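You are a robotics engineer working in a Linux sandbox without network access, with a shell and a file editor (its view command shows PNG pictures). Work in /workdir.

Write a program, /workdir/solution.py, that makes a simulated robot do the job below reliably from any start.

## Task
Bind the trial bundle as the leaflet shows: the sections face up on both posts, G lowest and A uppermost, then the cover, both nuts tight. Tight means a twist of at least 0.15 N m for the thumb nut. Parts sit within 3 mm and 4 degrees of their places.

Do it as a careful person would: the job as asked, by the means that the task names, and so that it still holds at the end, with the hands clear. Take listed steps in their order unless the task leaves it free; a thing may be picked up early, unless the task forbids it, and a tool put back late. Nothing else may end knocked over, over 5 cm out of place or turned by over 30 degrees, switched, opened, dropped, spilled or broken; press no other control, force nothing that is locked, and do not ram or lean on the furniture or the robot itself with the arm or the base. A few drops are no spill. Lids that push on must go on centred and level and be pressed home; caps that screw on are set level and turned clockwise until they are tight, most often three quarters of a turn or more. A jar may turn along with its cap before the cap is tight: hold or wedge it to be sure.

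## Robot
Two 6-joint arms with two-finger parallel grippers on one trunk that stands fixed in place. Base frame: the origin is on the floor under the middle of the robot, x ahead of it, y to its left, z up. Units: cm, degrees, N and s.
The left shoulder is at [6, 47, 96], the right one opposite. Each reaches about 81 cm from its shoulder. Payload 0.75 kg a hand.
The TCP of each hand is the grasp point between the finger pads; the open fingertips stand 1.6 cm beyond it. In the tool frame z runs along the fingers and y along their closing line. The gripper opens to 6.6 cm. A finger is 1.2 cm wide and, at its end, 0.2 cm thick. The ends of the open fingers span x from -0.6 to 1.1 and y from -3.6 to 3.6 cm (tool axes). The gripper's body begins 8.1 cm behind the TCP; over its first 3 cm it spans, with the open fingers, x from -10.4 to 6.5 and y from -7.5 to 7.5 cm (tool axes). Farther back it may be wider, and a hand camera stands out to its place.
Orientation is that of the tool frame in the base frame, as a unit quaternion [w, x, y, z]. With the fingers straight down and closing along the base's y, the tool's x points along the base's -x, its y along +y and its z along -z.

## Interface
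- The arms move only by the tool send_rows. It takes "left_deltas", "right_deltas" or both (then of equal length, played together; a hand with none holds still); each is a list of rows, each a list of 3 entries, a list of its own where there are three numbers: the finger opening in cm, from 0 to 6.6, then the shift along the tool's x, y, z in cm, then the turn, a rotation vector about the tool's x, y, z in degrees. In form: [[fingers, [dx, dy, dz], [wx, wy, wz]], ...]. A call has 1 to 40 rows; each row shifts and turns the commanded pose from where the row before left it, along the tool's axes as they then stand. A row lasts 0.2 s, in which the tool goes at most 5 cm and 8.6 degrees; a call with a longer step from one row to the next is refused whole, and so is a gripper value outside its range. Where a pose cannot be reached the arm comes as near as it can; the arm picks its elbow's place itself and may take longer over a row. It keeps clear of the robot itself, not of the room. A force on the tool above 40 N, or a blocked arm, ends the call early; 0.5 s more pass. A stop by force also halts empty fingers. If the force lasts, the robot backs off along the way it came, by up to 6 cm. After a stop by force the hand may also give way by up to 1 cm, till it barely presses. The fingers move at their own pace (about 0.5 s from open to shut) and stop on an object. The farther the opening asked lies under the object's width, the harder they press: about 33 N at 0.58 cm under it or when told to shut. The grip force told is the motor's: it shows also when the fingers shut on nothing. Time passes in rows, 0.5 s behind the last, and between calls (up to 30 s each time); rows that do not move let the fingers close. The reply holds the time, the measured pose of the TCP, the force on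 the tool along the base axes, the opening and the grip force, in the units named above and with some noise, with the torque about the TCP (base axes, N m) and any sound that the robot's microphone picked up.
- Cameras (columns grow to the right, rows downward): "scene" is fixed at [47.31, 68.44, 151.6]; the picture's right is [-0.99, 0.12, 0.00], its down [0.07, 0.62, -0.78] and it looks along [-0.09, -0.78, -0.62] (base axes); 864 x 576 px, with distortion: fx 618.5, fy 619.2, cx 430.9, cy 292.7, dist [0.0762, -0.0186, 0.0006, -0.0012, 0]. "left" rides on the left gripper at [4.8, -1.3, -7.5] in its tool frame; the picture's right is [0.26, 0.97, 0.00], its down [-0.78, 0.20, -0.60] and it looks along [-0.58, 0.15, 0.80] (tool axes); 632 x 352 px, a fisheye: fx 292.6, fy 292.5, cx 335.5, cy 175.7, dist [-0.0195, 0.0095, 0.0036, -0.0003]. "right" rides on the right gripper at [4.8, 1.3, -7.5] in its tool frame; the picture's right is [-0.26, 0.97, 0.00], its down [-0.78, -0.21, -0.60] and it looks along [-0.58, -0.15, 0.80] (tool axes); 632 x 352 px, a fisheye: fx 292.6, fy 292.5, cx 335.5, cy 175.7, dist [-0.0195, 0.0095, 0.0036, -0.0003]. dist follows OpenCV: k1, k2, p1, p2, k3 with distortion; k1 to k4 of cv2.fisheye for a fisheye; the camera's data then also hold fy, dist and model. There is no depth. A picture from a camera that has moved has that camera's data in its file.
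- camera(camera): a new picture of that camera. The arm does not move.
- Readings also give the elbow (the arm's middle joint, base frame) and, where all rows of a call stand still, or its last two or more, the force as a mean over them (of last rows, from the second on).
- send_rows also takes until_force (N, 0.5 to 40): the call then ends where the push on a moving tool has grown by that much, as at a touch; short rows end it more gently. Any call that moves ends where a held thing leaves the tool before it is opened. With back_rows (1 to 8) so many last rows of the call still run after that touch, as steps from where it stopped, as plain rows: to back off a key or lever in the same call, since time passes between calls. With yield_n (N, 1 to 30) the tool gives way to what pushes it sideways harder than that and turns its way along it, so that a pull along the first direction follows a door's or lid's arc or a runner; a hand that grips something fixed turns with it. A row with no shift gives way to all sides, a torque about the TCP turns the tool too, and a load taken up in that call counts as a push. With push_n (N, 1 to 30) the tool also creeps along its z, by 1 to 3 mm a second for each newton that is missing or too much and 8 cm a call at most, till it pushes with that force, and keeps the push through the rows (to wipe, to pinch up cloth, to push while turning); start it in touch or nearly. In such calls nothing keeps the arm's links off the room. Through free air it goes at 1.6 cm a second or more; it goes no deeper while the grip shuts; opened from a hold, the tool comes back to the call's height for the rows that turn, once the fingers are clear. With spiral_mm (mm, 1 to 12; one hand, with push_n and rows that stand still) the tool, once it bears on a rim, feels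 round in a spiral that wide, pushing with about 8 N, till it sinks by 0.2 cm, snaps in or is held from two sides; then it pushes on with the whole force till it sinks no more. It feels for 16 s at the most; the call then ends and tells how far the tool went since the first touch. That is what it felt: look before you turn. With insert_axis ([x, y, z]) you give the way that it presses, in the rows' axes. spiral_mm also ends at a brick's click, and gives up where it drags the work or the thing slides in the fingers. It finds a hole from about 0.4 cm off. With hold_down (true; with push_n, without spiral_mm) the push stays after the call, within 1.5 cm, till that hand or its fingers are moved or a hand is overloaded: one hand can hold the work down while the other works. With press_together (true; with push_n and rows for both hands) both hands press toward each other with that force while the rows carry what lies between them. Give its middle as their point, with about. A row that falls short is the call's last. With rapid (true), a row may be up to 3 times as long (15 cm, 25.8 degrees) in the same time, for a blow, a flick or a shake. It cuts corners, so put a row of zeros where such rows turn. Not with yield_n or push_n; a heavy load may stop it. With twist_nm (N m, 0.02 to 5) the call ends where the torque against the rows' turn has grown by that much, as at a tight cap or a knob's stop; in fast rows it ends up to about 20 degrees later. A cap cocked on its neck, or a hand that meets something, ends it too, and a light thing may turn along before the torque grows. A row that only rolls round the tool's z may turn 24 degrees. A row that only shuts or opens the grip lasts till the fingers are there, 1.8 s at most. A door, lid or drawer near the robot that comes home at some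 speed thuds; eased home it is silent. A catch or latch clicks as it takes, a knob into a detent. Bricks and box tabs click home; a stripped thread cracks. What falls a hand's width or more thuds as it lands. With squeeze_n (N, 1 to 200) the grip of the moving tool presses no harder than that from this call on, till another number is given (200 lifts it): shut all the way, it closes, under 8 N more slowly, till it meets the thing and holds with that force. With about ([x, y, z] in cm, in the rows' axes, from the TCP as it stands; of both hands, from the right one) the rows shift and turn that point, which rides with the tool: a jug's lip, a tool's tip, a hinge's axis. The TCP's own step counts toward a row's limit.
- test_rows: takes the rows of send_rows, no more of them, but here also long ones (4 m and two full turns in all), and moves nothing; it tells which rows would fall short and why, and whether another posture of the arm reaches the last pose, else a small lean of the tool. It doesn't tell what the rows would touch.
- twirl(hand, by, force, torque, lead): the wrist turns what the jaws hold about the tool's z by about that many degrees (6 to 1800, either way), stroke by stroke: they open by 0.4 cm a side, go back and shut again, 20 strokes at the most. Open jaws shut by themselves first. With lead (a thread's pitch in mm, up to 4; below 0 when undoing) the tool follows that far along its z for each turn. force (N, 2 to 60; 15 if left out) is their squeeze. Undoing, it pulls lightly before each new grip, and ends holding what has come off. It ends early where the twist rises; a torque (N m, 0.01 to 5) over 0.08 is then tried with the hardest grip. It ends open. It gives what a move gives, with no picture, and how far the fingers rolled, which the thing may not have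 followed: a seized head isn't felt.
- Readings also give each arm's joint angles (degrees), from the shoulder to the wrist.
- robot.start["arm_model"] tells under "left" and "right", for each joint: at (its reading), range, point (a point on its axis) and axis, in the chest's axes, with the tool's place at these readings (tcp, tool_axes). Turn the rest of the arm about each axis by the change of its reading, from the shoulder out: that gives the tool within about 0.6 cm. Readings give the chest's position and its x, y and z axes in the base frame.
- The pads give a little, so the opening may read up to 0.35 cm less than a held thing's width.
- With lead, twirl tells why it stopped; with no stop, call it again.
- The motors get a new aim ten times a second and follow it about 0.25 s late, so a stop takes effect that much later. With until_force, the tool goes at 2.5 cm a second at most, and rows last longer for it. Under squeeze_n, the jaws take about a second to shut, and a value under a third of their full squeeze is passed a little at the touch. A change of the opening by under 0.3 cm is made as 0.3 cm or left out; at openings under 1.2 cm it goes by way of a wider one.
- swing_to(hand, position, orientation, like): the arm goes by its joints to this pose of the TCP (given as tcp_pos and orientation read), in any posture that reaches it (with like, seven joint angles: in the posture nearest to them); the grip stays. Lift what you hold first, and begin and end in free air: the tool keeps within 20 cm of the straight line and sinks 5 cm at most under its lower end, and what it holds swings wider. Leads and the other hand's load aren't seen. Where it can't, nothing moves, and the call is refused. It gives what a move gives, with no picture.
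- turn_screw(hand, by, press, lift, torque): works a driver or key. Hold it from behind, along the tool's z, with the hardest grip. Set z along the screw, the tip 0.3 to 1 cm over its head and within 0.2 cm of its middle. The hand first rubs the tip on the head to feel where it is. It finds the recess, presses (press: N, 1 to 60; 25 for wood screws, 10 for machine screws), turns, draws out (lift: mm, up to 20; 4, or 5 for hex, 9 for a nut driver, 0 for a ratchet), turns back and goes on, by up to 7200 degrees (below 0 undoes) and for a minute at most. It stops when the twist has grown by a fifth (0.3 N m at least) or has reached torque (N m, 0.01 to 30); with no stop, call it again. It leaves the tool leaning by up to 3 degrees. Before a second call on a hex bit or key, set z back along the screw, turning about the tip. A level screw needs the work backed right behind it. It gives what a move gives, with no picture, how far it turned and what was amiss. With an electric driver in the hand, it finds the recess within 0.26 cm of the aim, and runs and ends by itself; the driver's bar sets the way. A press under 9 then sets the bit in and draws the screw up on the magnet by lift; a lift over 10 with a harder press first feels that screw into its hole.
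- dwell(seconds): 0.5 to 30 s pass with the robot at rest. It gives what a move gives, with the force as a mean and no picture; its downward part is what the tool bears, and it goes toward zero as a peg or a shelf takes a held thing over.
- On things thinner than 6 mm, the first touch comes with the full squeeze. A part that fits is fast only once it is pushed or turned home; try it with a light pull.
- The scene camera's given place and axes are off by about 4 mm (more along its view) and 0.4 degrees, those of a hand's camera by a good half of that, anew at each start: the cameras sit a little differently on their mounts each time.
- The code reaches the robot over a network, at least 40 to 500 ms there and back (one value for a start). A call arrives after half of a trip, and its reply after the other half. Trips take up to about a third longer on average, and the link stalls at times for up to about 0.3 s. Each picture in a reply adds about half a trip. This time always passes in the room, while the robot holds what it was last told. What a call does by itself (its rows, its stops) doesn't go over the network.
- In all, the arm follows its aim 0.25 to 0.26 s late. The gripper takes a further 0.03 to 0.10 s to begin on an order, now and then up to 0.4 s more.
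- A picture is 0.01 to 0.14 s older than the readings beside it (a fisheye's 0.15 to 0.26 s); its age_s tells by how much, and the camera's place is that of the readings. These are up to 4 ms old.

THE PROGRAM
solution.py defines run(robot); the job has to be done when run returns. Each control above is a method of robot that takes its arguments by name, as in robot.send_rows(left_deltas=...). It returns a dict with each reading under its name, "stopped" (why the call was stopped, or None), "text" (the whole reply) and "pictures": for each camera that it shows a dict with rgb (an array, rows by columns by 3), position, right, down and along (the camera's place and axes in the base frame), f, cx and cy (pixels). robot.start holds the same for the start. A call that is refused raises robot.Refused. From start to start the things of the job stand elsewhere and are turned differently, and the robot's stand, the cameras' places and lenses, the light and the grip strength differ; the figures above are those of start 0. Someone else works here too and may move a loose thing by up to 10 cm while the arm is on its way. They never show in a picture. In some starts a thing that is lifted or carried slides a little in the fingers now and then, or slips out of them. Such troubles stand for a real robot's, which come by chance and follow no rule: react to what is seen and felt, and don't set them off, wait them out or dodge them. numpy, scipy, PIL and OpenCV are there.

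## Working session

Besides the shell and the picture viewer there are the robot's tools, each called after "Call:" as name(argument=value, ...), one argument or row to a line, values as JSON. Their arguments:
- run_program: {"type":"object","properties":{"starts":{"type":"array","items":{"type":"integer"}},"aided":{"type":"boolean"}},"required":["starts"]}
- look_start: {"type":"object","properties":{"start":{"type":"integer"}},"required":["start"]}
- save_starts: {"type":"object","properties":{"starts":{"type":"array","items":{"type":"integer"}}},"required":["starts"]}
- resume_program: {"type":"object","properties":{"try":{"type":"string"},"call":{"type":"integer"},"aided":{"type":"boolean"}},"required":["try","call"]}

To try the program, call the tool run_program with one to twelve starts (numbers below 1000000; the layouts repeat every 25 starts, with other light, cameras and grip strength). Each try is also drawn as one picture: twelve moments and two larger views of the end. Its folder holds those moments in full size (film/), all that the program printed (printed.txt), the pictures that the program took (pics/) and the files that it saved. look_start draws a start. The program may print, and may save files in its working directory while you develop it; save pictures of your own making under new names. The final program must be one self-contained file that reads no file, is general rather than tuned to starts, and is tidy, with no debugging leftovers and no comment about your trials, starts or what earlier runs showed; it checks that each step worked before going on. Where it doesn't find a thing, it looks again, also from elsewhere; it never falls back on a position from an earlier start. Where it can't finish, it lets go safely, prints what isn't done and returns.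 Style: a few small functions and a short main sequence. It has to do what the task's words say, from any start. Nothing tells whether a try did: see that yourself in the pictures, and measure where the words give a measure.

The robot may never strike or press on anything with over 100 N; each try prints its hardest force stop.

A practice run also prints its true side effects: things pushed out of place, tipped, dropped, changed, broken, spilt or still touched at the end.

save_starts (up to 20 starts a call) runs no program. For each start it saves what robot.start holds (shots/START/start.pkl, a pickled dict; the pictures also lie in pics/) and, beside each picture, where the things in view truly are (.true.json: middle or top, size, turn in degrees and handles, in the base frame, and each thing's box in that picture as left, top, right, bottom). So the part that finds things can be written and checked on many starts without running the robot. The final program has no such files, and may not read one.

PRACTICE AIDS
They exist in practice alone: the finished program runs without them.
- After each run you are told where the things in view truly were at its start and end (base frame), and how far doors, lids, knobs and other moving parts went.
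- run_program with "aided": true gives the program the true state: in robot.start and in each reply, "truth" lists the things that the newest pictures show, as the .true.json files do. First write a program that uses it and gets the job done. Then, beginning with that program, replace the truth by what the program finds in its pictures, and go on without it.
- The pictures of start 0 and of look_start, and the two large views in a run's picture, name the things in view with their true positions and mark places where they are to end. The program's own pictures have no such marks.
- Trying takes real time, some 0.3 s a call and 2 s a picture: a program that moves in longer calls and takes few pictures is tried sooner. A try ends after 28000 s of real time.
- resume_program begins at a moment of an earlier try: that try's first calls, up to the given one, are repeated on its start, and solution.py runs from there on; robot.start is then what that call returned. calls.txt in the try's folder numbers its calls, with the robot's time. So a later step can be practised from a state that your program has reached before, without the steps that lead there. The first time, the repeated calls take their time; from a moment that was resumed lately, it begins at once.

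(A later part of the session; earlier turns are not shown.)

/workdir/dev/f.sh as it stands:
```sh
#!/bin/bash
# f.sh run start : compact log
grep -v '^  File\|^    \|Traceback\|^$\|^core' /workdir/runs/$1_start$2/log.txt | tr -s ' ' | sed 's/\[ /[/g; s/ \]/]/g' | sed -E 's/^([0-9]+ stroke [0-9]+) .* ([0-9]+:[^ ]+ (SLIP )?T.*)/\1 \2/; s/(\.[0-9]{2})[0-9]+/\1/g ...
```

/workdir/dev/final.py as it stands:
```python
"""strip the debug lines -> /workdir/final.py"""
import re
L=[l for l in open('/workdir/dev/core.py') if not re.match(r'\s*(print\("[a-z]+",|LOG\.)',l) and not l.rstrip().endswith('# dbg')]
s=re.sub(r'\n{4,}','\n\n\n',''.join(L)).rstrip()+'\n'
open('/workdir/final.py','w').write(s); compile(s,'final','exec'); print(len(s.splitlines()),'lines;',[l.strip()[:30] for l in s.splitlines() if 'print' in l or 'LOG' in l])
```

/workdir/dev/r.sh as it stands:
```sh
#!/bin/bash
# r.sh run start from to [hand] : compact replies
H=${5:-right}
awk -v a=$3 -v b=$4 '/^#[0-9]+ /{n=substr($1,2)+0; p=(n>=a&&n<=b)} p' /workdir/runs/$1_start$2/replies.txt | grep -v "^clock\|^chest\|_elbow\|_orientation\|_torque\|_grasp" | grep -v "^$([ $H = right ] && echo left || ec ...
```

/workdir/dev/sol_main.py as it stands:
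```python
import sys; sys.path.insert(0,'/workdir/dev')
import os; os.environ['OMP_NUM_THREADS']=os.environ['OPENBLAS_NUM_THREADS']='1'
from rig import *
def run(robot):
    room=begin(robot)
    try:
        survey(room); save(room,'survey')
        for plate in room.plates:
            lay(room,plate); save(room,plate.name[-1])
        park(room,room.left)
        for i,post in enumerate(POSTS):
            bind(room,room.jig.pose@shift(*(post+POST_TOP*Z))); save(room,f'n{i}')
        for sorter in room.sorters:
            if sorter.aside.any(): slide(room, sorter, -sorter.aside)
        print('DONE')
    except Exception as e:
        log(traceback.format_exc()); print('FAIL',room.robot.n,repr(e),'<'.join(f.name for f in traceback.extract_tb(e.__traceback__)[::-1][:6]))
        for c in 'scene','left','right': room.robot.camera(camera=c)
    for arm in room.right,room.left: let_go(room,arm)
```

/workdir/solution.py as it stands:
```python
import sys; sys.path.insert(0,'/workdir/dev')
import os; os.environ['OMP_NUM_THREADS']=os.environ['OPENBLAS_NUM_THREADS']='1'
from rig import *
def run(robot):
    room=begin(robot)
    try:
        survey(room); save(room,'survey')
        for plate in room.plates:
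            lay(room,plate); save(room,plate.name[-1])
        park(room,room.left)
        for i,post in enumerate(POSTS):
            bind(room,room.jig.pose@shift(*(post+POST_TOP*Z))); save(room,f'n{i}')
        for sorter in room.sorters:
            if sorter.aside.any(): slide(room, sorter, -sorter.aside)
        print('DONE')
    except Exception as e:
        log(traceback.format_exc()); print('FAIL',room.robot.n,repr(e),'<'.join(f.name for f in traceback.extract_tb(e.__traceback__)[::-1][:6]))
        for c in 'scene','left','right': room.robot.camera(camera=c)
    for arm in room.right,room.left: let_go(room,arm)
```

View /workdir/view/a.png

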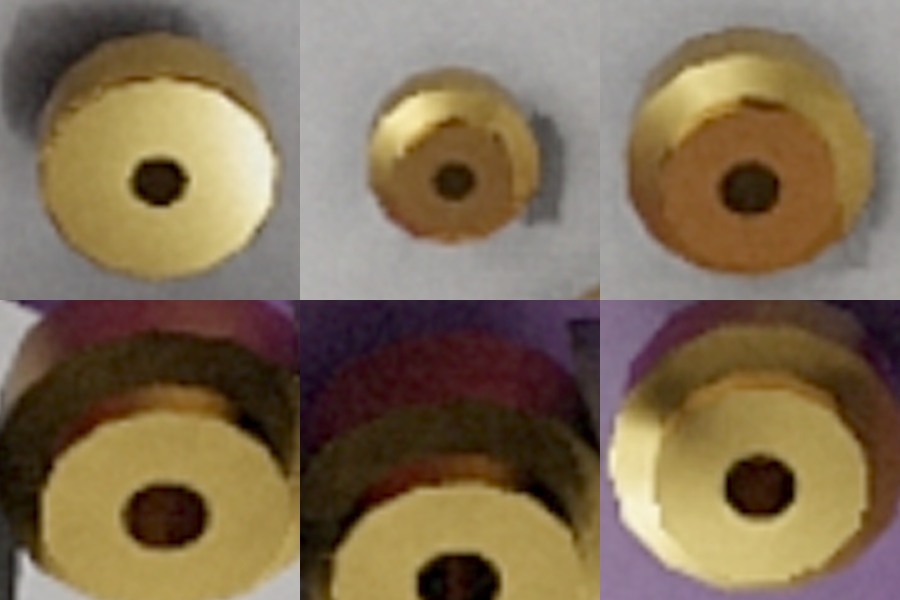

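```bash
cd /workdir; cp dev/sol_main.py solution.py; python3 dev/final.py
```

```text
1581 lines; ['print("The bundle is bound.")', 'print(f"Stopped, as {reason}. ']
```

Call:
run_program(
  starts=[40,49,50,51,52,53,54,56,57,58,59,60],
  aided=true,
)

```text
start 40: the program ran to its end; ended at 1424 s after 673 calls; force stops 1, the hardest at 40 N; side effects: none; picture: runs/041_start40/film.png
truly, at the start (base frame, cm): costs section middle [47.6, 12.5, 83.5], turned -152.0 degrees; exhibits section middle [44.9, -35.5, 83.5], turned -5.0 degrees; letters section middle [42.4, 22.2, 83.5], turned -152.0 degrees; reports section middle [44.0, -46.4, 83.5], turned -5.0 degrees; statements section middle [50.2, 7.6, 83.5], turned -152.0 degrees; orders section middle [44.4, -40.9, 83.5], turned -5.0 degrees; pleadings section middle [45.0, 17.3, 83.5], turned -152.0 degrees; front cover middle [43.5, -51.9, 83.1], turned -5.0 degrees; thumb nut middle [29.0, -18.4, 74.6], turned -76.0 degrees; thumb nut middle [33.4, -2.5, 74.6], turned -19.0 degrees; back board middle [43.5, -15.0, 82.7], turned -90.0 degrees; paper sorter middle [46.3, 14.9, 76.5], turned -62.0 degrees; leaflet middle [72.6, -14.3, 87.3], turned -94.0 degrees; paper sorter middle [44.2, -43.7, 76.5], turned -95.0 degrees
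truly, at the end (base frame, cm): costs section middle [42.8, -14.9, 80.5], turned -90.0 degrees; exhibits section middle [42.8, -15.0, 81.0], turned -90.0 degrees; letters section middle [42.8, -15.0, 81.5], turned -90.0 degrees; reports section middle [42.8, -15.0, 82.2], turned -90.0 degrees; statements section middle [42.7, -15.0, 82.8], turned -90.0 degrees; orders section middle [42.8, -15.0, 83.4], turned -90.0 degrees; pleadings section middle [42.7, -14.9, 83.8], turned -90.0 degrees; front cover middle [43.4, -15.0, 84.2], turned -90.0 degrees; thumb nut middle [49.7, -11.1, 84.9], turned -149.0 degrees; thumb nut middle [49.6, -19.1, 85.0], turned -4.0 degrees
  STOP 257 send_rows stopped in row 4 (right hand): the force on the tool passed its limit 
DONE

start 49: the program ran to its end; ended at 1680 s after 771 calls; force stops 0; side effects: none; picture: runs/041_start49/film.png
truly, at the start (base frame, cm): costs section middle [45.5, 5.8, 83.5], turned 169.0 degrees; exhibits section middle [50.3, -44.5, 83.5], turned -33.0 degrees; letters section middle [47.7, 16.6, 83.5], turned 169.0 degrees; reports section middle [44.3, -53.8, 83.5], turned -33.0 degrees; statements section middle [44.4, 0.4, 83.5], turned 169.0 degrees; orders section middle [47.3, -49.2, 83.5], turned -33.0 degrees; pleadings section middle [46.6, 11.2, 83.5], turned 169.0 degrees; front cover middle [41.3, -58.4, 83.1], turned -33.0 degrees; thumb nut middle [22.5, -33.6, 74.6], turned 172.0 degrees; thumb nut middle [23.6, -29.0, 74.6], turned -52.0 degrees; paper sorter middle [46.0, 8.5, 76.5], turned -101.0 degrees; back board middle [43.5, -20.0, 82.7], turned -90.0 degrees
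truly, at the end (base frame, cm): costs section middle [42.9, -19.9, 80.5], turned -90.0 degrees; exhibits section middle [42.9, -19.8, 81.0], turned -91.0 degrees; letters section middle [42.9, -19.8, 81.5], turned -90.0 degrees; reports section middle [42.9, -19.8, 82.2], turned -90.0 degrees; statements section middle [42.9, -20.0, 82.8], turned -90.0 degrees; orders section middle [42.9, -19.9, 83.4], turned -90.0 degrees; pleadings section middle [42.9, -20.0, 83.8], turned -89.0 degrees; front cover middle [43.6, -20.0, 84.2], turned -89.0 degrees; thumb nut middle [49.8, -23.9, 84.9], turned -12.0 degrees; thumb nut middle [49.8, -15.9, 84.9], turned 73.0 degrees
DONE

start 50: the program ran to its end; ended at 1983 s after 934 calls; force stops 0; side effects: none; picture: runs/041_start50/film.png
truly, at the start (base frame, cm): costs section middle [42.5, 14.3, 83.5], turned -165.0 degrees; exhibits section middle [57.6, -33.9, 83.5], turned -24.0 degrees; letters section middle [39.7, 24.9, 83.5], turned -165.0 degrees; reports section middle [53.1, -43.9, 83.5], turned -24.0 degrees; statements section middle [43.9, 8.9, 83.5], turned -165.0 degrees; orders section middle [55.4, -38.9, 83.5], turned -24.0 degrees; pleadings section middle [41.1, 19.6, 83.5], turned -165.0 degrees; front cover middle [50.9, -49.0, 83.1], turned -24.0 degrees; thumb nut middle [58.0, -25.0, 74.6], turned -169.0 degrees; thumb nut middle [38.1, -22.7, 74.6], turned 101.0 degrees; paper sorter middle [41.8, 16.9, 76.5], turned -75.0 degrees; paper sorter middle [54.3, -41.4, 76.5], turned -114.0 degrees; back board middle [53.5, -10.0, 82.7], turned -90.0 degrees
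truly, at the end (base frame, cm): costs section middle [52.8, -10.0, 80.4], turned -91.0 degrees; exhibits section middle [52.8, -10.0, 80.9], turned -90.0 degrees; letters section middle [52.8, -10.0, 81.5], turned -90.0 degrees; reports section middle [52.8, -10.1, 82.2], turned -90.0 degrees; statements section middle [52.9, -10.0, 82.8], turned -91.0 degrees; orders section middle [52.9, -9.9, 83.4], turned -91.0 degrees; pleadings section middle [52.8, -10.1, 83.8], turned -90.0 degrees; front cover middle [53.6, -10.0, 84.2], turned -90.0 degrees; thumb nut middle [59.7, -6.1, 84.9], turned 13.0 degrees; thumb nut middle [59.7, -14.1, 84.9], turned 48.0 degrees
DONE

start 51: the program ran to its end; ended at 1507 s after 724 calls; force stops 0; side effects: none; picture: runs/041_start51/film.png
truly, at the start (base frame, cm): costs section middle [40.8, 3.5, 83.5], turned -153.0 degrees; exhibits section middle [44.3, -49.8, 83.5], turned -18.0 degrees; letters section middle [35.9, 13.3, 83.5], turned -153.0 degrees; reports section middle [40.9, -60.2, 83.5], turned -18.0 degrees; statements section middle [43.3, -1.4, 83.5], turned -153.0 degrees; orders section middle [42.6, -55.0, 83.5], turned -18.0 degrees; pleadings section middle [38.4, 8.4, 83.5], turned -153.0 degrees; front cover middle [39.2, -65.5, 83.1], turned -18.0 degrees; thumb nut middle [38.7, -16.4, 74.6], turned -33.0 degrees; thumb nut middle [37.8, -30.5, 74.6], turned -178.0 degrees; back board middle [48.5, -25.0, 82.7], turned -90.0 degrees; paper sorter middle [39.6, 5.9, 76.5], turned -63.0 degrees
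truly, at the end (base frame, cm): costs section middle [47.8, -25.0, 80.5], turned -90.0 degrees; exhibits section middle [47.8, -25.0, 81.0], turned -90.0 degrees; letters section middle [47.8, -24.8, 81.5], turned -91.0 degrees; reports section middle [47.7, -24.8, 82.2], turned -91.0 degrees; statements section middle [47.9, -24.8, 82.8], turned -91.0 degrees; orders section middle [47.9, -24.8, 83.4], turned -91.0 degrees; pleadings section middle [47.8, -24.9, 83.8], turned -90.0 degrees; front cover middle [48.6, -25.0, 84.2], turned -91.0 degrees; thumb nut middle [54.7, -29.0, 84.9], turned -77.0 degrees; thumb nut middle [54.7, -21.0, 84.9], turned 127.0 degrees
DONE

start 52: the program ran to its end; ended at 1593 s after 833 calls; force stops 0; side effects: none; picture: runs/041_start52/film.png
truly, at the start (base frame, cm): costs section middle [45.7, 8.5, 83.5], turned -164.0 degrees; exhibits section middle [41.9, -36.2, 83.5], turned -11.0 degrees; letters section middle [42.6, 19.1, 83.5], turned -164.0 degrees; reports section middle [39.7, -47.0, 83.5], turned -11.0 degrees; statements section middle [47.2, 3.2, 83.5], turned -164.0 degrees; orders section middle [40.8, -41.6, 83.5], turned -11.0 degrees; pleadings section middle [44.2, 13.8, 83.5], turned -164.0 degrees; front cover middle [38.6, -52.4, 83.1], turned -11.0 degrees; thumb nut middle [40.4, -6.1, 74.6], turned -70.0 degrees; thumb nut middle [40.5, -21.3, 74.6], turned -74.0 degrees; paper sorter middle [44.9, 11.2, 76.5], turned -74.0 degrees; back board middle [53.5, -20.0, 82.7], turned -90.0 degrees
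truly, at the end (base frame, cm): costs section middle [52.8, -20.0, 80.5], turned -90.0 degrees; exhibits section middle [52.7, -19.9, 80.9], turned -90.0 degrees; letters section middle [52.7, -20.0, 81.5], turned -90.0 degrees; reports section middle [52.7, -20.0, 82.2], turned -90.0 degrees; statements section middle [52.7, -20.0, 82.8], turned -90.0 degrees; orders section middle [52.7, -20.0, 83.4], turned -90.0 degrees; pleadings section middle [52.7, -20.0, 83.8], turned -90.0 degrees; front cover middle [53.5, -19.8, 84.2], turned -90.0 degrees; thumb nut middle [59.6, -23.9, 84.9], turned -97.0 degrees; thumb nut middle [59.6, -15.9, 84.9], turned -177.0 degrees
DONE

start 53: the program ran to its end; ended at 1608 s after 823 calls; force stops 0; side effects: none; picture: runs/041_start53/film.png
truly, at the start (base frame, cm): costs section middle [48.0, 15.0, 83.5], turned 158.0 degrees; exhibits section middle [38.7, -34.0, 83.5], turned 30.0 degrees; letters section middle [52.1, 25.2, 83.5], turned 158.0 degrees; reports section middle [44.2, -43.5, 83.5], turned 30.0 degrees; statements section middle [46.0, 9.9, 83.5], turned 158.0 degrees; orders section middle [41.4, -38.8, 83.5], turned 30.0 degrees; pleadings section middle [50.1, 20.1, 83.5], turned 158.0 degrees; front cover middle [47.0, -48.3, 83.1], turned 30.0 degrees; thumb nut middle [31.6, -20.9, 74.6], turned 79.0 degrees; thumb nut middle [45.0, -0.3, 74.6], turned 115.0 degrees; back board middle [48.5, -15.0, 82.7], turned -90.0 degrees; paper sorter middle [49.0, 17.5, 76.5], turned -112.0 degrees; paper sorter middle [42.8, -41.2, 76.5], turned -60.0 degrees
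truly, at the end (base frame, cm): costs section middle [47.9, -14.9, 80.5], turned -90.0 degrees; exhibits section middle [47.9, -15.0, 81.0], turned -90.0 degrees; letters section middle [48.0, -14.8, 81.5], turned -90.0 degrees; reports section middle [47.9, -14.8, 82.2], turned -91.0 degrees; statements section middle [47.9, -14.9, 82.8], turned -90.0 degrees; orders section middle [47.9, -14.8, 83.4], turned -90.0 degrees; pleadings section middle [47.9, -14.8, 83.8], turned -90.0 degrees; front cover middle [48.6, -14.9, 84.2], turned -91.0 degrees; thumb nut middle [54.8, -18.9, 84.9], turned 63.0 degrees; thumb nut middle [54.8, -10.9, 84.9], turned 55.0 degrees
  STOP 378 send_rows stopped in row 8 (right hand): the force on the tool changed by as muc
DONE

start 54: the program ran to its end; ended at 1081 s after 568 calls; force stops 43, the hardest at 46 N; side effects: none; picture: runs/041_start54/film.png
truly, at the start (base frame, cm): costs section middle [44.4, 4.7, 83.5], turned -145.0 degrees; exhibits section middle [52.2, -45.3, 83.5], turned -35.0 degrees; letters section middle [38.1, 13.7, 83.5], turned -145.0 degrees; reports section middle [45.9, -54.3, 83.5], turned -35.0 degrees; statements section middle [47.6, 0.2, 83.5], turned -145.0 degrees; orders section middle [49.1, -49.8, 83.5], turned -35.0 degrees; pleadings section middle [41.3, 9.2, 83.5], turned -145.0 degrees; front cover middle [42.7, -58.8, 83.1], turned -35.0 degrees; thumb nut middle [31.6, -11.5, 74.6], turned -71.0 degrees; thumb nut middle [29.5, -24.7, 74.6], turned 165.0 degrees; paper sorter middle [42.8, 7.0, 76.5], turned -55.0 degrees; back board middle [43.5, -20.0, 82.7], turned -90.0 degrees
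truly, at the end (base frame, cm): costs section middle [43.0, -19.8, 80.5], turned -90.0 degrees; exhibits section middle [42.9, -19.8, 81.0], turned -90.0 degrees; letters section middle [42.9, -19.8, 81.6], turned -90.0 degrees; reports section middle [42.9, -20.0, 82.2], turned -90.0 degrees; statements section middle [43.0, -20.0, 82.8], turned -90.0 degrees; orders section middle [42.9, -20.0, 83.4], turned -89.0 degrees; pleadings section middle [43.5, -20.9, 84.8], turned -81.0 degrees; front cover middle [42.7, -58.8, 83.1], turned -35.0 degrees; thumb nut middle [31.6, -11.5, 74.6], turned -71.0 degrees; thumb nut middle [29.5, -24.7, 74.6], turned 165.0 degrees
n the tool passed its limit 
  STOP 420 send_rows stopped in row 4 (right hand): the force on the tool passed its limit 
  STOP 423 send_rows stopped in row 8 (right hand): the force on the tool passed its limit 
  STOP 427 send_rows stopped in row 4 (right hand): the force on the tool passed its limit 
  STOP 431 send_rows stopped in row 4 (right hand): the force on the tool passed its limit 
  STOP 435 send_rows stopped in row 4 (right hand): the force on the tool passed its limit 
  STOP 438 send_rows stopped in row 6 (right hand): the force on the tool passed its limit 
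  STOP 457 send_rows stopped in row 4 (right hand): the force on the tool passed its limit 
  STOP 461 send_rows stopped in row 4 (right hand): the force on the tool passed its limit 
  STOP 465 send_rows stopped in row 5 (right hand): the force on the tool passed its limit 
  STOP 468 send_rows stopped in row 9 (right hand): the force on the tool passed its limit 
  STOP 472 send_rows stopped in row 5 (right hand): the force on the tool passed its limit 
  STOP 476 send_rows stopped in row 5 (right hand): the force on the tool passed its limit 
  STOP 480 send_rows stopped in row 5 (right hand): the force on the tool passed its limit 
  STOP 483 send_rows stopped in row 7 (right hand): the force on the tool passed its limit 
  STOP 487 send_rows stopped in row 5 (right hand): the force on the tool passed its limit 
  STOP 491 send_rows stopped in row 4 (right hand): the force on the tool passed its limit 
  STOP 495 send_rows stopped in row 4 (right hand): the force on the tool passed its limit 
  STOP 498 send_rows stopped in row 7 (right hand): the force on the tool passed its limit 
  STOP 525 send_rows stopped in row 5 (right hand): the force on the tool passed its limit 
  STOP 531 send_rows stopped in row 4 (right hand): the force on the tool passed its limit 
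  STOP 534 send_rows stopped in row 9 (right hand): the force on the tool passed its limit 
  STOP 538 send_rows stopped in row 5 (right hand): the force on the tool passed its limit 
  STOP 541 send_rows stopped in row 9 (right hand): the force on the tool passed its limit 
  STOP 547 send_rows stopped in row 4 (right hand): the force on the tool passed its limit 
  STOP 551 send_rows stopped in row 4 (right hand): the force on the tool passed its limit 
FAIL 557 Unfinished('section A is not in the right hand') holes<thread<lay<run
  STOP 561 send_rows stopped in row 2 (right hand): the force on the tool changed by as muc

start 56: the program ran to its end; ended at 1670 s after 877 calls; force stops 0; side effects: none; picture: runs/041_start56/film.png
truly, at the start (base frame, cm): costs section middle [40.3, 3.9, 83.5], turned -149.0 degrees; exhibits section middle [51.3, -43.1, 83.5], turned -2.0 degrees; letters section middle [34.6, 13.3, 83.5], turned -149.0 degrees; reports section middle [51.1, -54.1, 83.5], turned -2.0 degrees; statements section middle [43.2, -0.8, 83.5], turned -149.0 degrees; orders section middle [51.2, -48.6, 83.5], turned -2.0 degrees; pleadings section middle [37.5, 8.6, 83.5], turned -149.0 degrees; front cover middle [50.9, -59.6, 83.1], turned -2.0 degrees; thumb nut middle [38.1, -23.7, 74.6], turned 37.0 degrees; thumb nut middle [37.6, -36.0, 74.6], turned 97.0 degrees; paper sorter middle [38.9, 6.2, 76.5], turned -59.0 degrees; back board middle [48.5, -25.0, 82.7], turned -90.0 degrees; paper sorter middle [51.1, -51.4, 76.5], turned -92.0 degrees
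truly, at the end (base frame, cm): costs section middle [47.8, -25.0, 80.5], turned -90.0 degrees; exhibits section middle [47.7, -24.9, 81.0], turned -90.0 degrees; letters section middle [47.7, -24.9, 81.5], turned -90.0 degrees; reports section middle [47.7, -24.9, 82.2], turned -90.0 degrees; statements section middle [47.7, -24.9, 82.8], turned -90.0 degrees; orders section middle [47.8, -24.9, 83.4], turned -90.0 degrees; pleadings section middle [47.7, -25.0, 83.8], turned -89.0 degrees; front cover middle [48.5, -24.8, 84.2], turned -91.0 degrees; thumb nut middle [54.6, -28.9, 84.9], turned 42.0 degrees; thumb nut middle [54.7, -20.9, 84.9], turned 1.0 degrees
  STOP 120 send_rows stopped in row 5 (right hand): the held thing left the tool; the comma
  STOP 523 send_rows stopped in row 5 (right hand): the held thing left the tool; the comma
DONE

start 57: the program ran to its end; ended at 1390 s after 719 calls; force stops 0; side effects: none; picture: runs/041_start57/film.png
truly, at the start (base frame, cm): costs section middle [47.7, 2.5, 83.5], turned 167.0 degrees; exhibits section middle [41.5, -47.7, 83.5], turned -15.0 degrees; letters section middle [50.2, 13.2, 83.5], turned 167.0 degrees; reports section middle [38.7, -58.3, 83.5], turned -15.0 degrees; statements section middle [46.5, -2.9, 83.5], turned 167.0 degrees; orders section middle [40.1, -53.0, 83.5], turned -15.0 degrees; pleadings section middle [48.9, 7.8, 83.5], turned 167.0 degrees; front cover middle [37.3, -63.7, 83.1], turned -15.0 degrees; thumb nut middle [34.0, -39.5, 74.6], turned 163.0 degrees; thumb nut middle [40.5, -40.2, 74.6], turned 117.0 degrees; back board middle [43.5, -25.0, 82.7], turned -90.0 degrees; paper sorter middle [48.3, 5.1, 76.5], turned -103.0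 degrees; leaflet middle [65.7, -30.5, 87.3], turned -84.0 degrees
truly, at the end (base frame, cm): costs section middle [42.8, -25.1, 80.5], turned -90.0 degrees; exhibits section middle [42.8, -25.2, 81.0], turned -90.0 degrees; letters section middle [42.8, -25.0, 81.6], turned -90.0 degrees; reports section middle [42.9, -25.0, 82.2], turned -90.0 degrees; statements section middle [42.8, -25.2, 82.8], turned -90.0 degrees; orders section middle [42.8, -25.0, 83.4], turned -90.0 degrees; pleadings section middle [42.8, -25.0, 83.8], turned -90.0 degrees; front cover middle [43.6, -25.0, 84.2], turned -90.0 degrees; thumb nut middle [49.7, -21.1, 84.9], turned 6.0 degrees; thumb nut middle [49.7, -29.1, 85.0], turned -31.0 degrees
DONE

start 58: the program ran to its end; ended at 1673 s after 744 calls; force stops 0; side effects: none; picture: runs/041_start58/film.png
truly, at the start (base frame, cm): costs section middle [47.2, 11.7, 83.5], turned 178.0 degrees; exhibits section middle [42.2, -37.3, 83.5], turned -10.0 degrees; letters section middle [47.7, 22.7, 83.5], turned 178.0 degrees; reports section middle [40.4, -48.1, 83.5], turned -10.0 degrees; statements section middle [47.0, 6.2, 83.5], turned 178.0 degrees; orders section middle [41.3, -42.7, 83.5], turned -10.0 degrees; pleadings section middle [47.4, 17.2, 83.5], turned 178.0 degrees; front cover middle [39.4, -53.5, 83.1], turned -10.0 degrees; thumb nut middle [36.1, -18.1, 74.6], turned -93.0 degrees; thumb nut middle [31.8, -4.4, 74.6], turned -78.0 degrees; back board middle [48.5, -15.0, 82.7], turned -90.0 degrees
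truly, at the end (base frame, cm): costs section middle [47.8, -14.9, 80.5], turned -90.0 degrees; exhibits section middle [47.8, -15.0, 80.9], turned -90.0 degrees; letters section middle [47.8, -14.9, 81.5], turned -90.0 degrees; reports section middle [47.8, -14.9, 82.2], turned -90.0 degrees; statements section middle [47.8, -14.9, 82.8], turned -90.0 degrees; orders section middle [47.8, -14.9, 83.4], turned -90.0 degrees; pleadings section middle [47.8, -14.9, 83.8], turned -90.0 degrees; front cover middle [48.6, -14.9, 84.2], turned -90.0 degrees; thumb nut middle [54.7, -11.0, 84.9], turned 79.0 degrees; thumb nut middle [54.7, -19.0, 84.9], turned -53.0 degrees
DONE

start 59: the program ran to its end; ended at 2112 s after 975 calls; force stops 0; side effects: none; picture: runs/041_start59/film.png
truly, at the start (base frame, cm): costs section middle [47.9, 8.9, 83.5], turned -179.0 degrees; exhibits section middle [40.8, -41.9, 83.5], turned -7.0 degrees; letters section middle [47.8, 19.9, 83.5], turned -179.0 degrees; reports section middle [39.5, -52.8, 83.5], turned -7.0 degrees; statements section middle [48.0, 3.4, 83.5], turned -179.0 degrees; orders section middle [40.2, -47.4, 83.5], turned -7.0 degrees; pleadings section middle [47.8, 14.4, 83.5], turned -179.0 degrees; front cover middle [38.9, -58.3, 83.1], turned -7.0 degrees; thumb nut middle [57.7, -2.6, 74.6], turned 10.0 degrees; thumb nut middle [34.7, -23.2, 74.6], turned 83.0 degrees; paper sorter middle [47.9, 11.7, 76.5], turned -89.0 degrees; back board middle [53.5, -20.0, 82.7], turned -90.0 degrees
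truly, at the end (base frame, cm): costs section middle [52.9, -19.9, 80.4], turned -90.0 degrees; exhibits section middle [52.9, -20.1, 80.9], turned -90.0 degrees; letters section middle [52.9, -20.0, 81.5], turned -90.0 degrees; reports section middle [52.9, -20.0, 82.2], turned -90.0 degrees; statements section middle [52.9, -20.1, 82.8], turned -90.0 degrees; orders section middle [52.9, -20.0, 83.4], turned -90.0 degrees; pleadings section middle [52.9, -20.0, 83.8], turned -90.0 degrees; front cover middle [53.6, -19.9, 84.2], turned -91.0 degrees; thumb nut middle [59.8, -16.0, 84.9], turned 2.0 degrees; thumb nut middle [59.8, -24.0, 84.9], turned 32.0 degrees
DONE

start 60: the program ran to its end; ended at 1635 s after 705 calls; force stops 0; side effects: none; picture: runs/041_start60/film.png
truly, at the start (base frame, cm): costs section middle [48.8, 8.7, 83.5], turned 175.0 degrees; exhibits section middle [47.8, -44.9, 83.5], turned -31.0 degrees; letters section middle [49.8, 19.7, 83.5], turned 175.0 degrees; reports section middle [42.1, -54.3, 83.5], turned -31.0 degrees; statements section middle [48.4, 3.3, 83.5], turned 175.0 degrees; orders section middle [45.0, -49.6, 83.5], turned -31.0 degrees; pleadings section middle [49.3, 14.2, 83.5], turned 175.0 degrees; front cover middle [39.2, -59.0, 83.1], turned -31.0 degrees; thumb nut middle [30.7, -10.5, 74.6], turned -147.0 degrees; thumb nut middle [50.6, -36.4, 74.6], turned 178.0 degrees; back board middle [43.5, -20.0, 82.7], turned -90.0 degrees; paper sorter middle [49.1, 11.5, 76.5], turned -95.0 degrees; leaflet middle [70.1, -26.5, 87.3], turned -89.0 degrees
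truly, at the end (base frame, cm): costs section middle [42.9, -19.9, 80.5], turned -90.0 degrees; exhibits section middle [42.9, -19.9, 81.0], turned -90.0 degrees; letters section middle [42.9, -19.9, 81.6], turned -90.0 degrees; reports section middle [42.9, -19.9, 82.2], turned -90.0 degrees; statements section middle [42.9, -20.0, 82.8], turned -90.0 degrees; orders section middle [42.9, -19.9, 83.4], turned -90.0 degrees; pleadings section middle [42.9, -19.9, 83.8], turned -90.0 degrees; front cover middle [43.6, -19.8, 84.2], turned -90.0 degrees; thumb nut middle [49.7, -23.9, 85.0], turned -130.0 degrees; thumb nut middle [49.8, -15.9, 84.9], turned 30.0 degrees
DONE
```

```bash
cd /workdir; dev/f.sh 041 54 110 | sed -n '/== C/,$p' | head -30; grep "passed its limit" -B22 runs/041_start54/replies.txt | grep "^#" | head -5;  dev/r.sh 041 54 392 412 right 250 | sed 's/right joints allow.*z of//' | grep -v "dwell\|camera"
```

```text
== C at call 271 cpu 40
276 hover section B right [82 110 143 146] [0.01 -0.05 -0.02 0.09 0.05 0.16]
299 holes [0.07 -0.02 0.51 0.01 -0.02 0.49] true [0.19 -0.18 0.54] yaw 1 tilt 3
302 holes [-0.08 -0.06 -1.13 -0.09 -0.06 -1.19] true [0.01 0.02 -1.08] yaw 1 tilt 9
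305 holes [-0.07 -0.04 -1.65 -0.05 -0.04 -1.64] true [0.03 0.02 -1.46] yaw 1 tilt 8
311 lies [269 280] [-0.02 -0.03 0. 0.04 0.13 0.33] true [-0. 0.02 -2.2] yaw 1 tilt 0
== B at call 311 cpu 43
316 hover section A right [194 197] [0.16 0.27 0.12 0.31 -0.08 0.56]
 STOP 337 send_rows stopped in row 5 (right hand): the force on the tool passed its limit at 40 N (the reading
339 holes [-0.12 0.19 2.3 -0.24 0.18 2.58] true [-0.11 0.02 2.39] yaw 1 tilt 3
 STOP 343 send_rows stopped in row 4 (right hand): the force on the tool passed its limit at 40 N (the reading
345 holes [0.07 0.17 2.35 0.02 0.17 2.54] true [0.09 0.12 2.51] yaw 1 tilt 2
 STOP 347 send_rows stopped in row 4 (right hand): the force on the tool passed its limit at 40 N (the reading
349 holes [0.06 0.27 2.3 -0.01 0.27 2.44] true [0.09 0.22 2.41] yaw 1 tilt 2
 STOP 350 send_rows stopped in row 8 (right hand): the force on the tool passed its limit at 40 N (the reading
352 holes [0.09 0.29 2.47 0.02 0.28 2.71] true [0.09 0.12 2.61] yaw 1 tilt 2
 STOP 354 send_rows stopped in row 4 (right hand): the force on the tool passed its limit at 40 N (the reading
356 holes [0.16 -0.12 2.14 0.21 -0.12 2.29] true [0.09 0.12 2.51] yaw 1 tilt 2
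 STOP 358 send_rows stopped in row 4 (right hand): the force on the tool passed its limit at 40 N (the reading
360 holes [0.22 -0.05 2.4 0.26 -0.05 2.51] true [0.09 0.22 2.61] yaw 1 tilt 2
 STOP 362 send_rows stopped in row 4 (right hand): the force on the tool passed its limit at 41 N (the reading
364 held section A [167 211] [0.02 -0.06 0.03 -0.06 -0.1 -0.15] 6
364 holes [0.22 -0.01 2.41 0.26 -0.01 2.55] true [0.09 0.22 2.61] yaw 1 tilt 2
 STOP 365 send_rows stopped in row 8 (right hand): the force on the tool passed its limit at 40 N (the reading
367 holes [0.26 0.12 2.59 0.25 0.11 2.82] true [0.09 0.44 2.69] yaw 2 tilt 3
 STOP 369 send_rows stopped in row 4 (right hand): the force on the tool passed its limit at 43 N (the reading
371 held section A [151 206] [0.2 -0.38 -0.17 -0.23 0.86 -0.72] 6
371 holes [0.33 -0.29 2.38 0.41 -0.29 2.52] true [0.09 0.22 2.71] yaw 1 tilt 2
 STOP 373 send_rows stopped in row 4 (right hand): the force on the tool passed its limit at 43 N (the reading
375 held section A [149 207] [0.04 0.01 -0.01 -0.06 0.02 0.18] 6
#337 send<follow<settle send_rows {'right_deltas': 5}
#343 send<follow<settle send_rows {'right_deltas': 4}
#347 send<follow<settle send_rows {'right_deltas': 4}
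#350 send<follow<thread send_rows {'right_deltas': 28}
#354 send<follow<settle send_rows {'right_deltas': 4}

#392 follow<settle  {deltas: 1} p: [37.74 -23.72 87.86] F: [-2.6 -0.1 -7.0] w: 0.43 J: [16.4 31.5 0.0 145.7 137.8 86.1 -86.7] : [260.0 -80.0] stops so far: 12 the hardest at 43 N 
#393 follow<settle  {deltas: 4} p: [38.73 -24.04 86.44] F: [-9.2 -3.0 12.9] w: 0.42 J: [15.7 36.0 0.0 143.4 138.4 88.6 -88.8] : [260.0 -80.0] stops so far: 12 the hardest at 43 N 
#394 follow<settle  {deltas: 2} p: [38.2 -23.62 88.45] F: [3.4 1.1 -9.2] w: 0.43 J: [16.4 30.9 0.0 145.0 138.0 86.1 -86.8] : [260.0 -80.0] stops so far: 12 the hardest at 43 N 
#395 follow<settle  {deltas: 4} p: [38.45 -23.98 88.33] F: [-5.1 -6.1 7.4] w: 0.43 J: [15.5 32.8 0.0 144.5 137.4 88.8 -86.4] : [260.0 -80.0] stops so far: 13 the hardest at 46 N stopped in row 4 (right ha
#398 follow<settle  {deltas: 1} p: [38.32 -23.61 88.9] F: [3.9 0.8 -9.2] w: 0.43 J: [16.4 30.0 0.0 145.2 138.1 85.7 -86.8] : [260.0 -80.0] stops so far: 13 the hardest at 46 N 
#399 follow<settle  {deltas: 5} p: [38.89 -24.0 88.36] F: [-19.5 -9.2 32.6] w: 0.43 J: [15.8 33.3 0.0 143.9 138.6 89.3 -88.5] : [260.0 -80.0] stops so far: 13 the hardest at 46 N 
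#400 follow<settle  {deltas: 1} p: [38.59 -23.66 88.55] F: [4.0 0.8 -10.2] w: 0.43 J: [16.3 30.6 0.0 144.6 138.2 85.4 -86.7] : [260.0 -80.0] stops so far: 13 the hardest at 46 N 
#401 follow<settle  {deltas: 4} p: [39.12 -23.95 88.36] F: [-3.3 -2.6 5.1] w: 0.43 J: [15.7 33.0 0.0 143.5 138.4 88.4 -87.5] : [260.0 -80.0] stops so far: 14 the hardest at 46 N stopped in row 4 (right ha
#404 follow<settle  {deltas: 1} p: [38.49 -23.6 88.59] F: [3.2 1.3 -10.1] w: 0.43 J: [16.4 30.5 0.0 144.7 138.1 85.5 -86.6] : [260.0 -80.0] stops so far: 14 the hardest at 46 N 
#405 follow<settle  {deltas: 4} p: [39.07 -23.88 88.39] F: [-3.0 -2.0 4.7] w: 0.43 J: [15.7 33.0 0.0 143.4 138.1 88.6 -87.1] : [260.0 -80.0] stops so far: 15 the hardest at 46 N stopped in row 4 (right ha
#408 follow<thread  {deltas: 28} p: [39.11 -23.93 88.53] F: [-4.2 -4.3 6.6] w: 0.43 J: [15.8 33.5 0.0 143.4 138.6 89.8 -87.7] : [260.0 -80.0] stops so far: 16 the hardest at 46 N stopped in row 10 (right 
#411 follow<settle  {deltas: 1} p: [38.64 -23.66 88.59] F: [3.7 0.8 -9.8] w: 0.43 J: [16.2 30.9 0.0 144.4 138.0 86.0 -86.6] : [260.0 -80.0] stops so far: 16 the hardest at 46 N 
#412 follow<settle  {deltas: 4} p: [39.11 -23.97 88.4] F: [-3.2 -3.8 6.4] w: 0.43 J: [15.5 33.1 0.0 143.4 137.9 88.7 -87.0] : [260.0 -80.0] stops so far: 17 the hardest at 46 N stopped in row 4 (right han
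```

```bash
cd /workdir && dev/f.sh 041 40 110 | sed -n '/== D/,/== C/p' | head -30; dev/r.sh 041 40 250 262 right 330 | sed 's/right joints allow.*z of//' | grep -v "dwell\|camera"
```

```text
== D at call 231 cpu 32
236 hover section C right [73 73 191 193] [0.44 -0.23 -0.3 -0.33 0.8 -0.11]
 STOP 257 send_rows stopped in row 4 (right hand): the force on the tool passed its limit at 40 N (the reading
259 holes [-0.09 0.45 1.88 -0.21 0.44 2.12] true [-0.11 0.42 2.09] yaw 1 tilt 3
269 holes [0.08 0.08 -0.17 0.06 0.07 -0.31] true [0.08 0. -0.13] yaw 0 tilt 4
272 holes [-0.09 -0.05 -0.87 -0.06 -0.05 -0.85] true [-0.05 -0.1 -0.79] yaw 0 tilt 7
275 holes [-0.07 -0.03 -1.59 -0.05 -0.03 -1.58] true [0.05 0. -1.59] yaw 0 tilt 7
281 lies [264 268] [-0.04 -0.02 0.05 -0.04 -0.32 0.49] true [-0.1 0.02 -2.95] yaw 1 tilt 0
== C at call 281 cpu 36

#251 follow<travel  {deltas: 24} p: [36.93 -19.72 87.57] F: [-2.3 -1.1 3.6] w: 0.65 J: [29.8 30.3 0.0 145.9 155.2 82.4 -86.6] : [260.0 -80.0] 
#254 follow<settle  {deltas: 1} p: [37.97 -20.34 87.68] F: [-3.3 -0.7 -7.5] w: 0.65 J: [26.8 29.5 0.0 144.7 151.5 80.1 -84.3] : [260.0 -90.0] 
#255 follow<settle  {deltas: 4} p: [38.32 -19.95 86.19] F: [-6.9 -8.6 9.5] w: 0.65 J: [27.4 33.8 0.0 142.7 152.6 82.6 -85.8] : [260.0 -80.0] 
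#256 follow<settle  {deltas: 2} p: [38.12 -19.91 87.92] F: [2.5 2.3 -9.5] w: 0.65 J: [27.4 29.7 0.0 144.0 151.9 80.5 -84.8] : [260.0 -90.0] 
#257 follow<settle  {deltas: 4} p: [38.28 -19.56 87.4] F: [-5.8 -4.2 7.5] w: 0.65 J: [27.8 32.8 0.0 142.7 152.3 84.1 -85.5] : [260.0 -90.0] stops so far: 1 the hardest at 40 N stopped in row 4 (right hand): the force on the tool passed its limit at 40 N (the readings are from after t
#260 follow<settle  {deltas: 1} p: [38.38 -20.1 88.7] F: [3.0 0.8 -9.3] w: 0.65 J: [26.9 28.7 0.0 144.1 151.7 80.7 -84.9] : [260.0 -90.0] stops so far: 1 the hardest at 40 N 
#261 follow<settle  {deltas: 6} p: [38.63 -19.73 87.4] F: [-8.3 -7.6 16.9] w: 0.65 J: [27.5 32.8 0.0 142.3 152.6 83.8 -86.9] : [260.0 -80.0] stops so far: 1 the hardest at 40 N 
#262 follow<settle  {deltas: 1} p: [38.19 -20.19 87.65] F: [2.5 1.3 -9.3] w: 0.65 J: [27.3 30.1 0.0 144.2 152.6 80.9 -85.0] : [260.0 -90.0] stops so far: 1 the hardest at 40 N 
```

```bash
cd /workdir && ls && ls src dev && wc -l src/*
```

```text
dev
final.py
geo2.pkl
pics
runs
shots
solution.py
src
start0
view
dev:
__pycache__
b1.py
b2.py
build.sh
cam.py
col2.py
colstat.py
core.py
core_old.py
creep.py
d2.py
drops.py
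dry.py
dv.py
err1.py
err2.py
f.sh
feas.py
final.py
fing.py
geo1.py
geo2.py
geo3.py
geo4.py
id1.py
k1.py
kin.py
layouts.py
lib0.py
lk.py
lk2.py
mont.py
n1.py
n10.py
n11.py
n2.py
n3.py
n4.py
n5.py
n6.py
n7.py
n8.py
n9.py
o1.py
p1.py
p2.py
r.sh
rep.py
rig.py
sheet.py
slips.py
sol_main.py
t1.py
t10.py
t11.py
t12.py
t13.py
t14.py
t15.py
t16.py
t17.py
t18.py
t19.py
t2.py
t20.py
t21.py
t22.py
t3.py
t4.py
t5.py
t6.py
t7.py
t8.py
t9.py
th1.py
th2.py
th3.py
topdown.py
tq.py
tq2.py
truths.py
u1.py
wo.py

src:
00_head.py
10_space.py
20_things.py
30_vision.py
40_arm.py
50_room.py
60_survey.py
70_plates.py
80_nuts.py
90_main.py
   14 src/00_head.py
   75 src/10_space.py
  117 src/20_things.py
  194 src/30_vision.py
  204 src/40_arm.py
  164 src/50_room.py
  118 src/60_survey.py
  323 src/70_plates.py
  358 src/80_nuts.py
   34 src/90_main.py
 1601 total
```

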